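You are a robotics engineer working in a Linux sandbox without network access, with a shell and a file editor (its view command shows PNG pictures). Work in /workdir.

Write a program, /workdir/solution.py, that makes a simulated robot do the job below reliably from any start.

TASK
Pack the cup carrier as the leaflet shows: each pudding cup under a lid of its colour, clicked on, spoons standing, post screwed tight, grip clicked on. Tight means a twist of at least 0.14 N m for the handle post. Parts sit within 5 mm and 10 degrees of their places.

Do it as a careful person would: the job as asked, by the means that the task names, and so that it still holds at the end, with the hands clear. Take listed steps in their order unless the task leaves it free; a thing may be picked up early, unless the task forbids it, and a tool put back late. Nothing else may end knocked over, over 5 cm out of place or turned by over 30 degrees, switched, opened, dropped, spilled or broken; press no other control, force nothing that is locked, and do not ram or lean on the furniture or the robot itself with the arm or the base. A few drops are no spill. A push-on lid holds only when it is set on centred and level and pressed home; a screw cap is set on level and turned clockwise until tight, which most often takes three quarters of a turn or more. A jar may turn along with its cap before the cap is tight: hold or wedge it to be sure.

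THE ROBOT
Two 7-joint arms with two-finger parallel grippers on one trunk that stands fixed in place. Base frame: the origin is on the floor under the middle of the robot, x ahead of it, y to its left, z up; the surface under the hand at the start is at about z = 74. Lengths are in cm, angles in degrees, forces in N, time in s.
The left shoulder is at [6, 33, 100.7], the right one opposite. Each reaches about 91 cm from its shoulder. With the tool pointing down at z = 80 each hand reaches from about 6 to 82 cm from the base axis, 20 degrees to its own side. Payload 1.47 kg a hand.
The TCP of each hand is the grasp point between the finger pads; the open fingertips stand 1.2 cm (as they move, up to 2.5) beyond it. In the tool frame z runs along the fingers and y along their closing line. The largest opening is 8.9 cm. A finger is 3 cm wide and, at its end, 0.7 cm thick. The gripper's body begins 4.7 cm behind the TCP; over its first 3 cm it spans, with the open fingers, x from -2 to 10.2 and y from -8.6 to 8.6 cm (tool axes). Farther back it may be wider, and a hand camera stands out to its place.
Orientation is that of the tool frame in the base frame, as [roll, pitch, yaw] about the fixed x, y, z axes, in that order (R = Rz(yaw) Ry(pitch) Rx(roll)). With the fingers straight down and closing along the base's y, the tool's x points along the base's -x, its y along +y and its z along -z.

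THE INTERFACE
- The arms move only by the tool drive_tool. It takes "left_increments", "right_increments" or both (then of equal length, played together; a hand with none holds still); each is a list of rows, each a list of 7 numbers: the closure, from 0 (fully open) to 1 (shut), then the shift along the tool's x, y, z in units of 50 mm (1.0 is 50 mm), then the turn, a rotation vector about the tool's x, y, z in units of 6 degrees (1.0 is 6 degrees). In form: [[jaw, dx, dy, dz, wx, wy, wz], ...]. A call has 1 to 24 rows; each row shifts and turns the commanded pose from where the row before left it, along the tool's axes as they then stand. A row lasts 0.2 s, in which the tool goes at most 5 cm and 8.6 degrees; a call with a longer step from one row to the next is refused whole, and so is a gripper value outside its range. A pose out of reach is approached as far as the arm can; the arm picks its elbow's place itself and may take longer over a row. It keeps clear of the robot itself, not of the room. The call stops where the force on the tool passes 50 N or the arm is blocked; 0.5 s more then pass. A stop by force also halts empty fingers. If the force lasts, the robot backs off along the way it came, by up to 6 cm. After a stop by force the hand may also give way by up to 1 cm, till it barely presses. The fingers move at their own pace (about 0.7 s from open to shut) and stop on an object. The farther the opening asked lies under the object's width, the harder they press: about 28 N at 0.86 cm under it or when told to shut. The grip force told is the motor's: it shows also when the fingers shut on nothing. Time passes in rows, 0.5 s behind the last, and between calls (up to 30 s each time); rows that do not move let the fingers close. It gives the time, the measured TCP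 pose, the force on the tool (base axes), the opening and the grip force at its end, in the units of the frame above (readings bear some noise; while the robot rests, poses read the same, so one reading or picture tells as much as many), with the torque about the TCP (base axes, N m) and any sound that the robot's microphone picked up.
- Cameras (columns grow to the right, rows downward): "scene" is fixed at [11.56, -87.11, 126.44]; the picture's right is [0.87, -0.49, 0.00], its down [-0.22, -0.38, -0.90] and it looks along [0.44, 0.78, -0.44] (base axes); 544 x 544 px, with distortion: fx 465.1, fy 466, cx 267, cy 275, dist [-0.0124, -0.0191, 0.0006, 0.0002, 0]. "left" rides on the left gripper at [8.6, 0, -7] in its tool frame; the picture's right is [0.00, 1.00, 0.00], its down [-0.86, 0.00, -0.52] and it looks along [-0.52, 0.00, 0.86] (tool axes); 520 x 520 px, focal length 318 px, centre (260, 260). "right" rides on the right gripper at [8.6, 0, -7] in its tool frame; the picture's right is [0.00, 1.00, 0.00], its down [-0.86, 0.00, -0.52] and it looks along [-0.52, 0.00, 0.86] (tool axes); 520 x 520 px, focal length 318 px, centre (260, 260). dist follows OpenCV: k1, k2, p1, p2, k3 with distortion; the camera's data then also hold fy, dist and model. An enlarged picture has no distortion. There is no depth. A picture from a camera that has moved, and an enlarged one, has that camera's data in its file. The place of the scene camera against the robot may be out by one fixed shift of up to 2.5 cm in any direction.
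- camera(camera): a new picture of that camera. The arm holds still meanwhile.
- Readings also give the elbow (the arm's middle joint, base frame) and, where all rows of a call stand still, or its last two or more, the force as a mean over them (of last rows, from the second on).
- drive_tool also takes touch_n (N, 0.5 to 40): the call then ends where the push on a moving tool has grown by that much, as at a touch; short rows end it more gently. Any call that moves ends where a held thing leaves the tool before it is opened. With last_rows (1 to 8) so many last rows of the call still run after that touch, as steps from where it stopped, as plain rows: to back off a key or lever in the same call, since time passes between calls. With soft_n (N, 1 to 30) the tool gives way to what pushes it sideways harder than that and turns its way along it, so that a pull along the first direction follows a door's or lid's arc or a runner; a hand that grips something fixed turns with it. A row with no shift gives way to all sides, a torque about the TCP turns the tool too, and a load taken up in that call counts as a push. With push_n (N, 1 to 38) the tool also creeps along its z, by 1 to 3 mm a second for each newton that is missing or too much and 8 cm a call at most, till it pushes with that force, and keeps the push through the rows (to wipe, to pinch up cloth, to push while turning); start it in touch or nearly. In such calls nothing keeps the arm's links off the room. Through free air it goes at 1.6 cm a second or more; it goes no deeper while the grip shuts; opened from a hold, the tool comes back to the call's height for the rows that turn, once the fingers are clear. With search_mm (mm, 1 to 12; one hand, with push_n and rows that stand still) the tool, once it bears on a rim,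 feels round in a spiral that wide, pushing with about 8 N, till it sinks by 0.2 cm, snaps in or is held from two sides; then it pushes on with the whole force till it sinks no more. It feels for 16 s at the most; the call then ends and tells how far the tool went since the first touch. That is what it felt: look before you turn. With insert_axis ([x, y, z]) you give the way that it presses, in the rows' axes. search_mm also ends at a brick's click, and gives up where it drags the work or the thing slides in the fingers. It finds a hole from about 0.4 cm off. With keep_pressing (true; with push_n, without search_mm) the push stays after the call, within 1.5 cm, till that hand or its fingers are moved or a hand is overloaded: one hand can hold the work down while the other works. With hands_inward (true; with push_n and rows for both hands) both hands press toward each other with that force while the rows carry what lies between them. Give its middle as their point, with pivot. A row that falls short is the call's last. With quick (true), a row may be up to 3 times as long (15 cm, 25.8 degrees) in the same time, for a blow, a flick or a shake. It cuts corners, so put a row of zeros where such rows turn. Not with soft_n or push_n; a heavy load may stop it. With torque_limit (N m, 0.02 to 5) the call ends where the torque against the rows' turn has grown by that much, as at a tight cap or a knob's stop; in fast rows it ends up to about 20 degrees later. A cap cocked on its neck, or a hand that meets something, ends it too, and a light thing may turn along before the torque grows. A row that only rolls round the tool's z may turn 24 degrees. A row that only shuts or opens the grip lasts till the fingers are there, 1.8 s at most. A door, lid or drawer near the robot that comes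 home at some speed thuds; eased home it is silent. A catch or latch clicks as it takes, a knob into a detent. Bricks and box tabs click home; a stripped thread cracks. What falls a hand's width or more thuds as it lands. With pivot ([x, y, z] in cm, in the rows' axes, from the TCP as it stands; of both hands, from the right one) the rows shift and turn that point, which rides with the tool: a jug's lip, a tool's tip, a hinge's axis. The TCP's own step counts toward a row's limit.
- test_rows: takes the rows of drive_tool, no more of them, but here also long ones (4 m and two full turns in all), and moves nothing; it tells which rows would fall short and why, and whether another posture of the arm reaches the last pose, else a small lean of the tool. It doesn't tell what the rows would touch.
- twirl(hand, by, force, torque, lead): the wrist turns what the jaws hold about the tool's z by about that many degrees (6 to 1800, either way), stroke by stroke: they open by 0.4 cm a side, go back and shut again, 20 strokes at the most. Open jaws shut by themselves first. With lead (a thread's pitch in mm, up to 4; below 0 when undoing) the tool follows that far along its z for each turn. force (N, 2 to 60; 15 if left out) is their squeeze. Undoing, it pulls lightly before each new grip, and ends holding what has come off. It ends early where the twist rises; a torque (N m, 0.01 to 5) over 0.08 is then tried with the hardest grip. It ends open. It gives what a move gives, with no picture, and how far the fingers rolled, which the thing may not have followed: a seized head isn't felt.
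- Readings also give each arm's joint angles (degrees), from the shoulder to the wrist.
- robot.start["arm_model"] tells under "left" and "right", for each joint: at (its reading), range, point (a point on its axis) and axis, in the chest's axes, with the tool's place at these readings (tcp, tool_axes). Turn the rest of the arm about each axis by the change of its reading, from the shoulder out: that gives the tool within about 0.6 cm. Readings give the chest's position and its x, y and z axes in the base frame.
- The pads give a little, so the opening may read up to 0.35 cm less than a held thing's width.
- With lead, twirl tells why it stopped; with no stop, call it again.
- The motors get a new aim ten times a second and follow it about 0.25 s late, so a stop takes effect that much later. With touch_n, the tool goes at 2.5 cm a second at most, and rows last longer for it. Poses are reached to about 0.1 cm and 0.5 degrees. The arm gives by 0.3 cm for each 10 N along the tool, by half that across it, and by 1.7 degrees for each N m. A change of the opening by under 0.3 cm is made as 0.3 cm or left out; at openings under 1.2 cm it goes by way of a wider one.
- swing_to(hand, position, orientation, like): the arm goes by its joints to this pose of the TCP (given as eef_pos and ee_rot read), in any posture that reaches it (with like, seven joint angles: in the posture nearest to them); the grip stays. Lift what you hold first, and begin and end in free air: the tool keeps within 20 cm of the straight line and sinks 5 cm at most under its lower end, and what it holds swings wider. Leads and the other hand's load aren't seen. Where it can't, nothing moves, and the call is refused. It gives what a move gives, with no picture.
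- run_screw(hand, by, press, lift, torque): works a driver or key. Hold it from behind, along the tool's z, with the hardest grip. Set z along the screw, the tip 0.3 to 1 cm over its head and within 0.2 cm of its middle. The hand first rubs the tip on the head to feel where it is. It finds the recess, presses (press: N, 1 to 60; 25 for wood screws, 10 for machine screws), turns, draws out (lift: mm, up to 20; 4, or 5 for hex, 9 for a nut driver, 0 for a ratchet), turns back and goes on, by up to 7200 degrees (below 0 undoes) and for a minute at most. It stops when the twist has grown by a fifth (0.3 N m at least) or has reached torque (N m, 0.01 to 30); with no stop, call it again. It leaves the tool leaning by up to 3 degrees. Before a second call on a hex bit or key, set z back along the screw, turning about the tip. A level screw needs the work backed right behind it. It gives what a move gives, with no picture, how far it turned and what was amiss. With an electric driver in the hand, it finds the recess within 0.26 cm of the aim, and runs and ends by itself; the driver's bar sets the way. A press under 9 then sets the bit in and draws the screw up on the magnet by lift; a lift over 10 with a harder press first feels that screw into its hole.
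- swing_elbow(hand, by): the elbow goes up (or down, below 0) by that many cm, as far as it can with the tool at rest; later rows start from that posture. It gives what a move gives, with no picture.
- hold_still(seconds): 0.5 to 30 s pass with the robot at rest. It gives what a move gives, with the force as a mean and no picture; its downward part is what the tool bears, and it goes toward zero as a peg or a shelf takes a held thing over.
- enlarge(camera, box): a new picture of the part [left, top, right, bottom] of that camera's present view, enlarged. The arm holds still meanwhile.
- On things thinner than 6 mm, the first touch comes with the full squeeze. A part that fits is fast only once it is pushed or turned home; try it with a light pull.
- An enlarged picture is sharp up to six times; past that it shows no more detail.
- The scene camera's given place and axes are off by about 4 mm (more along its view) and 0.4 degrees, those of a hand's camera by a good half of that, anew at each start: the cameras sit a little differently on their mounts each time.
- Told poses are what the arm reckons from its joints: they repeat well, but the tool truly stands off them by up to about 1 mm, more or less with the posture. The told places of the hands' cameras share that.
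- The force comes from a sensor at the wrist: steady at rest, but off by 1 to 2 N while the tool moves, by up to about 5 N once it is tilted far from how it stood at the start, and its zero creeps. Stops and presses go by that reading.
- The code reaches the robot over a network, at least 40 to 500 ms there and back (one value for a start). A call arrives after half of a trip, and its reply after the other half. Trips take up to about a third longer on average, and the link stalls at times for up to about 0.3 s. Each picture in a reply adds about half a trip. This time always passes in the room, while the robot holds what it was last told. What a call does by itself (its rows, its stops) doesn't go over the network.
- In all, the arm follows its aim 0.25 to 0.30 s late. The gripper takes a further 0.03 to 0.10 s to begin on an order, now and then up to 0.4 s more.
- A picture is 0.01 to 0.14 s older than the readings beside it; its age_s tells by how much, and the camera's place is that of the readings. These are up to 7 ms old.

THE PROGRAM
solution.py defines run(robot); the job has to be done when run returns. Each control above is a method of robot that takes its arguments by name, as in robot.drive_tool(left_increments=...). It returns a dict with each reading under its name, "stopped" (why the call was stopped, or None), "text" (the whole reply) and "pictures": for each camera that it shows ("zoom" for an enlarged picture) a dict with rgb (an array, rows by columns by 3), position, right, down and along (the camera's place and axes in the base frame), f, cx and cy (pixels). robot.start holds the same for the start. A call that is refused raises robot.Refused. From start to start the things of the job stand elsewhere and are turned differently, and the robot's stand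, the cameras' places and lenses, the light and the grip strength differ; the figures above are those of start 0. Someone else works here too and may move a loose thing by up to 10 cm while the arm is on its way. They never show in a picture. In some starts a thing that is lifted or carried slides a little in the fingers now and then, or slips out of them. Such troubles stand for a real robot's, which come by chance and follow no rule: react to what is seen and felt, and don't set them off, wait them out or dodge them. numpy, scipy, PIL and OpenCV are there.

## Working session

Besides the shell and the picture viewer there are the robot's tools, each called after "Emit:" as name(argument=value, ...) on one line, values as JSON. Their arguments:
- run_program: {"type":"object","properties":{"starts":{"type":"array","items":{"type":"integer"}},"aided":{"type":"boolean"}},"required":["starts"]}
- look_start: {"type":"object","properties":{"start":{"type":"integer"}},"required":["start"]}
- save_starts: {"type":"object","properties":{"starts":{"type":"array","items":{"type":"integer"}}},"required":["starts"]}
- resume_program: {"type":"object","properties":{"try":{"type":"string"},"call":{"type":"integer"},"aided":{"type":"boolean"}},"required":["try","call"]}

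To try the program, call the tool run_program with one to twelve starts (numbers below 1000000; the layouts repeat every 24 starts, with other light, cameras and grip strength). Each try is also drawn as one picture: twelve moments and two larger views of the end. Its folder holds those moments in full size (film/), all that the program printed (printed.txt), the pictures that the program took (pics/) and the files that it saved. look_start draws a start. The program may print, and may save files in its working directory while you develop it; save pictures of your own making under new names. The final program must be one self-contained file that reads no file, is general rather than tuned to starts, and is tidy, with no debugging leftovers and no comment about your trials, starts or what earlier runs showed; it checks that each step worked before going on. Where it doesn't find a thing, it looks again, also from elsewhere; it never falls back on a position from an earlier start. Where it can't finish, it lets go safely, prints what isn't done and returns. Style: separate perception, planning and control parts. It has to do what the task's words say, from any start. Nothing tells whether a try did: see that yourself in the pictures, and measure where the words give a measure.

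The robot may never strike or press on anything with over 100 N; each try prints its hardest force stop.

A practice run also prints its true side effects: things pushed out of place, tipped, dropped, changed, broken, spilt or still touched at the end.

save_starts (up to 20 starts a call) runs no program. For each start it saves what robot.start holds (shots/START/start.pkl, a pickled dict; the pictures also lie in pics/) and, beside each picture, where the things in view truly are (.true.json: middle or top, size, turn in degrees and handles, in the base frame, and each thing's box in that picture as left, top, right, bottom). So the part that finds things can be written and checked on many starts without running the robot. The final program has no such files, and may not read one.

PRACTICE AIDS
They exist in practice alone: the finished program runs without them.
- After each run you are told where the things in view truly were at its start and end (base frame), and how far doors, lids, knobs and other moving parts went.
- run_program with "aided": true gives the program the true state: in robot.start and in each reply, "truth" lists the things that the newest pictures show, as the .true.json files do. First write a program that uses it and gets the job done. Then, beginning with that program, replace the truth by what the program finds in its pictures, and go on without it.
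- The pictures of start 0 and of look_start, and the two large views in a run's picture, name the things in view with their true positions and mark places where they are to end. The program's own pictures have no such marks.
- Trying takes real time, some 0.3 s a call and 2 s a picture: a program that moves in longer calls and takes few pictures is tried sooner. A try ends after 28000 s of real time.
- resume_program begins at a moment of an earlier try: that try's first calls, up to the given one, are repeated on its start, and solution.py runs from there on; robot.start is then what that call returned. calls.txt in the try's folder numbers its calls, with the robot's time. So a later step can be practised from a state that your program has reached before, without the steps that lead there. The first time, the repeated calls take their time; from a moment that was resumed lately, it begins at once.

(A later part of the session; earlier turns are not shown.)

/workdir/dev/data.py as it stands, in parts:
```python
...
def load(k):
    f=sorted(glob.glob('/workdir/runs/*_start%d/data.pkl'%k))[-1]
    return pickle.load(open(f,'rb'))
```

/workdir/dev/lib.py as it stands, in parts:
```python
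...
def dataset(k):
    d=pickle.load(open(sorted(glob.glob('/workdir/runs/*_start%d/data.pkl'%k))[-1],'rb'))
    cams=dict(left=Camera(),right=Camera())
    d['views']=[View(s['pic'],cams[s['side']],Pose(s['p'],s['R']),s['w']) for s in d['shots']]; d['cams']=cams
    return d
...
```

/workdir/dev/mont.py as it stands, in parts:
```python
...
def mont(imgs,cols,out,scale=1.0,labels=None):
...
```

```bash
cd /workdir/dev; sed -n '195,290p' collect_solution.py; python3 -c "
import json
d=json.load(open('/workdir/shots/1/pics/000_scene.true.json')); print(str(d)[:700])"; cat tools.py mont.py
```

```text
        """The tool's heading, with as many full turns as the wrist's roll stands for."""
        roll = self.posture(tool).roll if roll is None else roll
        near = self.azimuth(tool) + roll
        return near + wrap(heading_and_lean(tool)[0] - near)

    def sweep(self, a, b, step=4.5, swivel=8.0, roll=None):
        """Poses on the straight way from a to b; the wrist rolls the way round that its joint allows."""
        heading_a, heading_b = self.unwound_heading(a, roll), self.unwound_heading(b)
        lean_a, lean_b = heading_and_lean(a)[1], heading_and_lean(b)[1]
        turning = math.hypot(heading_b - heading_a, np.linalg.norm(lean_b - lean_a))
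        count = max(1, math.ceil(max(np.linalg.norm(b.p - a.p) / step, turning / swivel)))
        while True:
            poses = [tool_pose(a.p + t * (b.p - a.p), heading_a + t * (heading_b - heading_a),
                               lean_a + t * (lean_b - lean_a)) for t in np.arange(1, count + 1) / count]
            if all(np.linalg.norm(turn_of(u.R.T @ v.R)) < swivel + 0.3 for u, v in zip([a] + poses, poses)):
                return poses
            count += 1 + count // 8
import pickle,sys
class MiniHand:
    def __init__(s,robot,side):
        s.robot=robot;s.side=side;s.arm=Arm(side,robot.start);s.read(robot.start);s.aim=s.pose;s.jaw=0
        pic=robot.start['pictures'][side]
        s.mount=s.pose.inverse()@Pose(pic['position'],np.stack([pic['right'],pic['down'],pic['along']],1))
        s.shots=[]
    def read(s,r):
        s.last=r;s.pose=Pose(r[s.side+'_eef_pos'],Rotation.from_euler('xyz',r[s.side+'_ee_rot'],degrees=True).as_matrix());s.q=r[s.side+'_joint angles'];s.w=r[s.side+'_grip_width']
    def go(s,T,jaw=None):
        if jaw is not None:s.jaw=jaw
        poses=s.arm.sweep(s.aim,T,roll=s.arm.roll_sign*s.q[6]);rows=[]
        for u,v in zip([s.aim]+poses,poses):
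            d=u.inverse()@v;rows.append([s.jaw,*map(float,d.p/5),*map(float,turn_of(d.R)/6)])
        for i in range(0,len(rows),24):
            r=s.robot.drive_tool(**{s.side+'_increments':rows[i:i+24]});s.read(r)
        if np.linalg.norm(s.pose.p-T.p)>.5: print(r['text'])
        s.aim=T if np.linalg.norm(s.pose.p-T.p)<.5 else s.pose;po=s.arm.posture(T)
        print(s.side,T.p.round(1),'err',(s.pose.p-T.p).round(2),turn_of(s.pose.R@T.R.T).round(1),'q',s.q,'model slack %.1f roll %.0f bend %.0f'%po[:3],r['stopped'],r['clock'])
    def shot(s,tag):
        r=s.robot.camera(camera=s.side);s.shots.append(dict(tag=tag,side=s.side,pic=r['pictures'][s.side],p=s.pose.p,R=s.pose.R,w=s.w,truth=r.get('truth')))
    def campose(s,c,heading,lean):
        T=tool_pose((0,0,0),heading,lean);return T.moved(np.array(c)-(T@s.mount).p)
def run(robot):
    sys.stdout=open('log.txt','w')
    L=MiniHand(robot,'left');R=MiniHand(robot,'right')
    sp=[t['centre'] for t in robot.start['truth'] if 'spoon' in t['name']] if 'truth' in robot.start else []
    sp=np.array(sp); C=np.array([sp[0,0]-9,(sp[:,1].max()+sp[:,1].min())/2-26.25,76.4])
    print(L.mount.p,turn_of(L.mount.R),R.mount.p,turn_of(R.mount.R))
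    R.go(tool_pose([38,-45,104],0))
    for H,ys,sg in ((L,C[1]+np.array([42,26,10]),1),(R,C[1]-np.array([38,22,6]),-1)):
        for y in ys:
            H.go(H.campose([C[0]-1,y,118],0,[0,-31,0]));H.shot('survey')
        az=bearing(C-H.arm.shoulder)
        for dh in (-115,0,115):
            for lean in range(0,45,5):
                T=tool_pose((0,0,0),az+dh).turned(-lean*toward(az+90));cam=T@H.mount
                T=T.moved(C-cam.p-29*cam.R@unit(np.array([0,-.1,1])))
                if H.arm.reaches(T,2.0):break
            H.go(T);H.shot('calib')
        H.go(tool_pose([38,sg*45,104],0))
    pickle.dump(dict(shots=L.shots+R.shots,start=robot.start),open('data.pkl','wb'))
{'time_s': 0.0, 'things': [{'name': 'yellow pudding cup', 'centre': [57.3, 23.6, 78.1], 'size': [5.1, 5.1, 5.0], 'yaw': -84.0, 'tilt': 0, 'foot_top_z': [75.6, 80.6], 'box': [196, 361, 233, 408]}, {'name': 'teal sundae spoon', 'centre': [75.0, 34.0, 81.1], 'size': [2.2, 0.8, 11.1], 'yaw': -90.0, 'tilt': 0, 'foot_top_z': [75.6, 86.7], 'box': [80, 315, 94, 371]}, {'name': 'pink pudding cup', 'centre': [56.1, 16.0, 78.1], 'size': [5.1, 5.1, 5.0], 'yaw': 122.0, 'tilt': 0, 'foot_top_z': [75.6, 80.6], 'box': [243, 351, 277, 394]}, {'name': 'teal sundae spoon', 'centre': [75.0, 29.7, 81.1], 'size': [2.2, 0.8, 11.1], 'yaw': -90.0, 'tilt': 0, 'foot_top_z': [75.6, 86.7], 'box': [106, 309, 120, 358]}, {
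import json,glob,cv2,numpy as np,sys,os
sys.path.insert(0,'/workdir/dev')
from mont import mont
def loadpic(path):
    path=path[:-4] if path.endswith('.png') else path
    c=json.load(open(path+'.json'))
    for k in ('position','right','down','along'): c[k]=np.array(c[k],float)
    c['rgb']=cv2.imread(path+'.png')[:,:,::-1].copy()
    return c
def ray(c,u,v):
    d=c['along']+c['right']*(u-c['cx'])/c['f']+c['down']*(v-c['cy'])/c['f']; return d/np.linalg.norm(d)
def onplane(c,u,v,k,val):
    d=ray(c,u,v); return c['position']+d*(val-c['position'][k])/d[k]
def tri(obs):
    A=np.zeros((3,3));b=np.zeros(3)
    for c,u,v in obs:
        d=ray(c,u,v);M=np.eye(3)-np.outer(d,d);A+=M;b+=M@c['position']
    return np.linalg.solve(A,b)
def ortho(c,o,ex,ey,w,h,res=0.02):
    """picture resampled on the plane through o"""
    X,Y=np.meshgrid(np.arange(0,w,res),np.arange(0,h,res))
    P=np.array(o,float)+X[...,None]*np.array(ex,float)+Y[...,None]*np.array(ey,float)-c['position']
    z=P@c['along'];u=c['cx']+c['f']*(P@c['right'])/z;v=c['cy']+c['f']*(P@c['down'])/z
    im=cv2.remap(c['rgb'][:,:,::-1],u.astype('f4')-.5,v.astype('f4')-.5,cv2.INTER_CUBIC)
    return im
def grid(im,res,step=1.0):
    im=im.copy()
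    for k in np.arange(0,im.shape[1]*res,step):
        x=int(round(k/res)); im[:,x:x+1]=im[:,x:x+1]*0.6+np.array([0,100,0]); cv2.putText(im,'%g'%k,(x+2,im.shape[0]-4),0,.4,(0,255,0))
    for k in np.arange(0,im.shape[0]*res,step):
        y=int(round(k/res)); im[y:y+1]=im[y:y+1]*0.6+np.array([0,100,0]); cv2.putText(im,'%g'%k,(2,y+12),0,.4,(0,255,0))
    return im
import sys,cv2,numpy as np
def mont(imgs,cols,out,scale=1.0,labels=None):
    ims=[]
    for k,i in enumerate(imgs):
        im=cv2.imread(i) if isinstance(i,str) else i.copy()
        if scale!=1: im=cv2.resize(im,None,fx=scale,fy=scale,interpolation=cv2.INTER_CUBIC if scale>1 else cv2.INTER_AREA)
        lab=labels[k] if labels else (i.split('/')[-1][:-4] if isinstance(i,str) else '')
        cv2.putText(im,str(lab),(4,16),0,0.5,(0,255,0),1)
        ims.append(im)
    h=max(i.shape[0] for i in ims);w=max(i.shape[1] for i in ims)
    rows=(len(ims)+cols-1)//cols
    M=np.zeros((rows*h,cols*w,3),np.uint8)
    for k,i in enumerate(ims):
        M[k//cols*h:k//cols*h+i.shape[0],k%cols*w:k%cols*w+i.shape[1]]=i
    cv2.imwrite(out,M)
if __name__=='__main__':
    mont(sys.argv[4:],int(sys.argv[2]),sys.argv[1],float(sys.argv[3]))
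```

```bash
cd /workdir/dev; python3 - <<'E'
from lib import *
d=dataset(13); V=d['views']
mont([V[i].raw[:,:,::-1].copy() for i in (0,1,2,8,7,6)],3,'m.png',0.9)
E
```

```text
(no output)
```

View /workdir/dev/m.png

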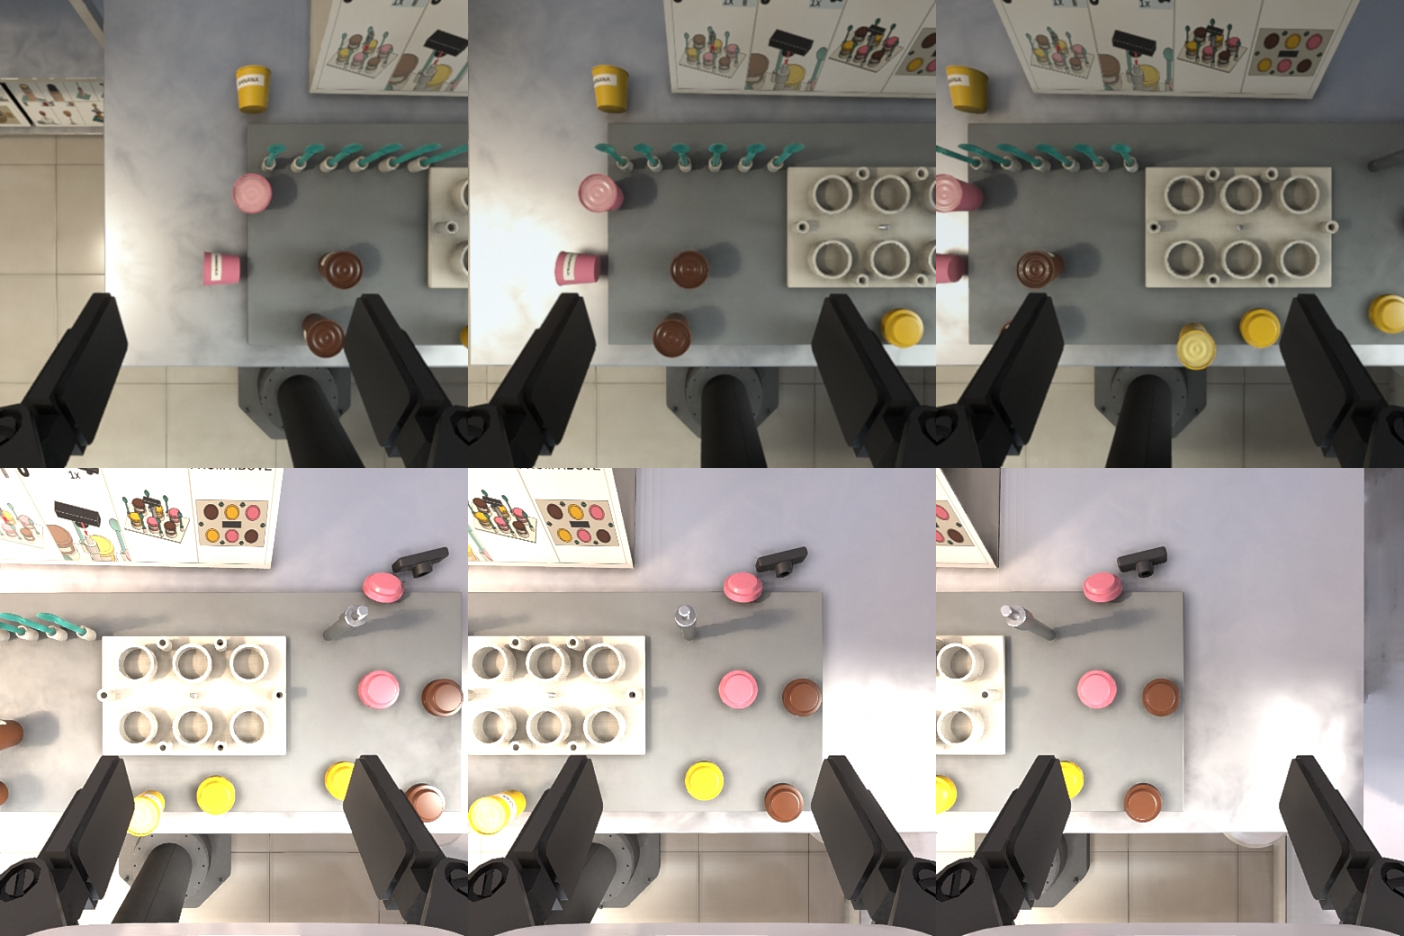

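```bash
cd /workdir/dev; cat x5.py | cut -c1-230 | head -60; cut -c1-210 /workdir/runs/013_start0/log.txt | tail -42
```

```text
def run(robot):
    sys.stdout=open('log.txt','w')
    R=XH(robot,'right'); print(R.w,R.q)
    R.still(1,open=0); R.still(6,push_n=12,soft_n=3,keep_pressing=False)
    r=robot.drive_tool(right_increments=[[1,0,0,0,0,0,.25]]*20,torque_limit=.22,push_n=12); R.read(r); R.aim=R.pose; R.say('tighten',r); print(R.q)
    R.still(1,open=4.6); R.shot(); R.by([0,0,10]); R.aim=R.pose; R.shot()
    x,y=60.72,-39.6
    R.go(at(x,y,95,2.4,-23.4),open=4.4,quiet=True); R.aim=R.pose; R.fine(at(x,y,80,2.4,-23.4)); R.shot()
    R.by([0,0,B+1.2-80],touch_n=4); R.still(1,open=0); R.shot()
    R.by([0,0,16],quiet=True); R.go(at(61,-8,B+17,2.4,90),quiet=True); R.shot()
    R.fine(at(61,-8,B+1.2+13.2,2.4,90)); R.shot()
    R.by([0,0,-3.5],touch_n=3,step=.2); R.shot()
    for i in range(7): R.by([0,0,-.3],tag='deeper')
    R.still(2,open=4.4); R.by([0,0,7],quiet=True); R.aim=R.pose; R.shot()
    R.still(1,open=0); R.by([0,0,-6],touch_n=3,step=.3)
    R.still(8,push_n=36,soft_n=4); R.by([0,0,8]); R.shot()
    R.go(tool_pose([38,-45,104],0),quiet=True); robot.enlarge(camera='scene',box=[220,200,400,380])
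3.76 [14.6, 31.6, 11.8, 92.9, -7.0, 55.0, -20.4]
still r [61.03 -8.04 85.78] tilt 1.3 w 2.49 g 27.7 F [ 0.7 -0.2  0.4] T [0.02, 0.1, -0.01] t 420.7 | 
still r [61.04 -8.04 85.77] tilt 1.4 w 2.49 g 27.7 F [-0.3 -0.8 10.1] T [0.06, 0.11, -0.03] t 422.6 | 
tighten r [61.14 -8.01 85.58] tilt 1.7 w 2.31 g 27.4 F [0.5 0.3 0.5] T [-0.01, 0.05, -0.04] t 427.4 | stopped in row 14 (right hand): the torque grew by the amount asked; the commanded pose is now the measured 
[17.6, 31.3, 8.3, 93.5, -5.0, 53.9, -2.3]
still r [61.14 -8.   85.58] tilt 1.7 w 4.6 g 0.1 F [0.3 0.  0.4] T [-0.01, 0.05, 0.0] t 428.7 | 
go r [61.1  -7.93 95.55] tilt 1.7 w 4.6 g 0.1 F [ 0.5 -0.1 -0.3] T [0.02, 0.09, 0.01] t 430.2 | 
go r [ 60.74 -39.51  79.37] tilt 0.4 w 4.31 g 0.1 F [ 0.5 -0.1  0. ] T [0.02, 0.08, 0.01] t 438.5 | 
still r [ 60.72 -39.52  79.36] tilt 0.4 w 2.49 g 28.2 F [0.4 0.5 0.1] T [-0.06, 0.08, 0.01] t 439.8 | 
go r [61.07 -7.93 90.4 ] tilt 0.3 w 2.49 g 27.7 F [0.1 0.3 0.8] T [-0.02, 0.0, 0.0] t 452.6 | stopped in row 14 (right hand): the force on the tool changed by as much as was asked; the commanded pose now lies o
deeper r [61.08 -7.94 90.38] tilt 0.4 w 2.49 g 27.3 F [-0.3  0.4  3.6] T [0.03, 0.04, 0.0] t 453.8 | 
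deeper r [61.11 -7.92 90.37] tilt 0.4 w 2.49 g 27.6 F [-1.3 -0.2  7.8] T [-0.01, 0.15, 0.0] t 454.7 | 
deeper r [61.12 -7.89 90.36] tilt 0.4 w 2.49 g 27.3 F [-4.1 -1.5 12.7] T [-0.04, 0.22, 0.0] t 455.6 | 
deeper r [61.12 -7.89 90.38] tilt 0.4 w 2.49 g 27.5 F [-6.2 -2.6 16.7] T [-0.14, 0.29, 0.0] t 456.5 | 
deeper r [61.07 -7.91 90.27] tilt 0.3 w 2.49 g 27.7 F [-8.  -4.1 20. ] T [-0.03, 0.41, 0.02] t 457.4 | heard: snap
deeper r [61.08 -7.91 90.27] tilt 0.3 w 2.49 g 28.2 F [-9.7 -4.8 24.5] T [-0.1, 0.5, 0.01] t 458.3 | 
deeper r [61.08 -7.91 90.27] tilt 0.4 w 2.49 g 28.3 F [-11.9  -6.2  29.2] T [-0.11, 0.56, 0.01] t 459.2 | 
still r [61.07 -7.92 90.28] tilt 0.4 w 4.4 g 0.0 F [ 0.2 -0.1 -0.1] T [0.02, 0.04, 0.01] t 461.3 | 
still r [61.06 -7.94 95.28] tilt 0.1 w 0.0 g 22.4 F [ 0.4  0.1 -0.2] T [-0.01, 0.06, 0.0] t 464.0 | 
go r [61.08 -7.98 91.99] tilt 0.1 w 0.0 g 22.5 F [0.1 0.  0.3] T [-0.01, 0.05, 0.0] t 467.3 | stopped in row 13 (right hand): the force on the tool changed by as much as was asked; the commanded pose now lies o
still r [61.05 -7.97 91.97] tilt 1.2 w 0.0 g 21.4 F [-2.8 -1.5 34.7] T [-0.12, 0.15, 0.01] t 469.6 | 
go r [60.57 -8.24 97.09] tilt 0.9 w 0.0 g 22.1 F [ 0.4  0.4 -0.4] T [-0.05, 0.05, 0.01] t 470.7 | 
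```

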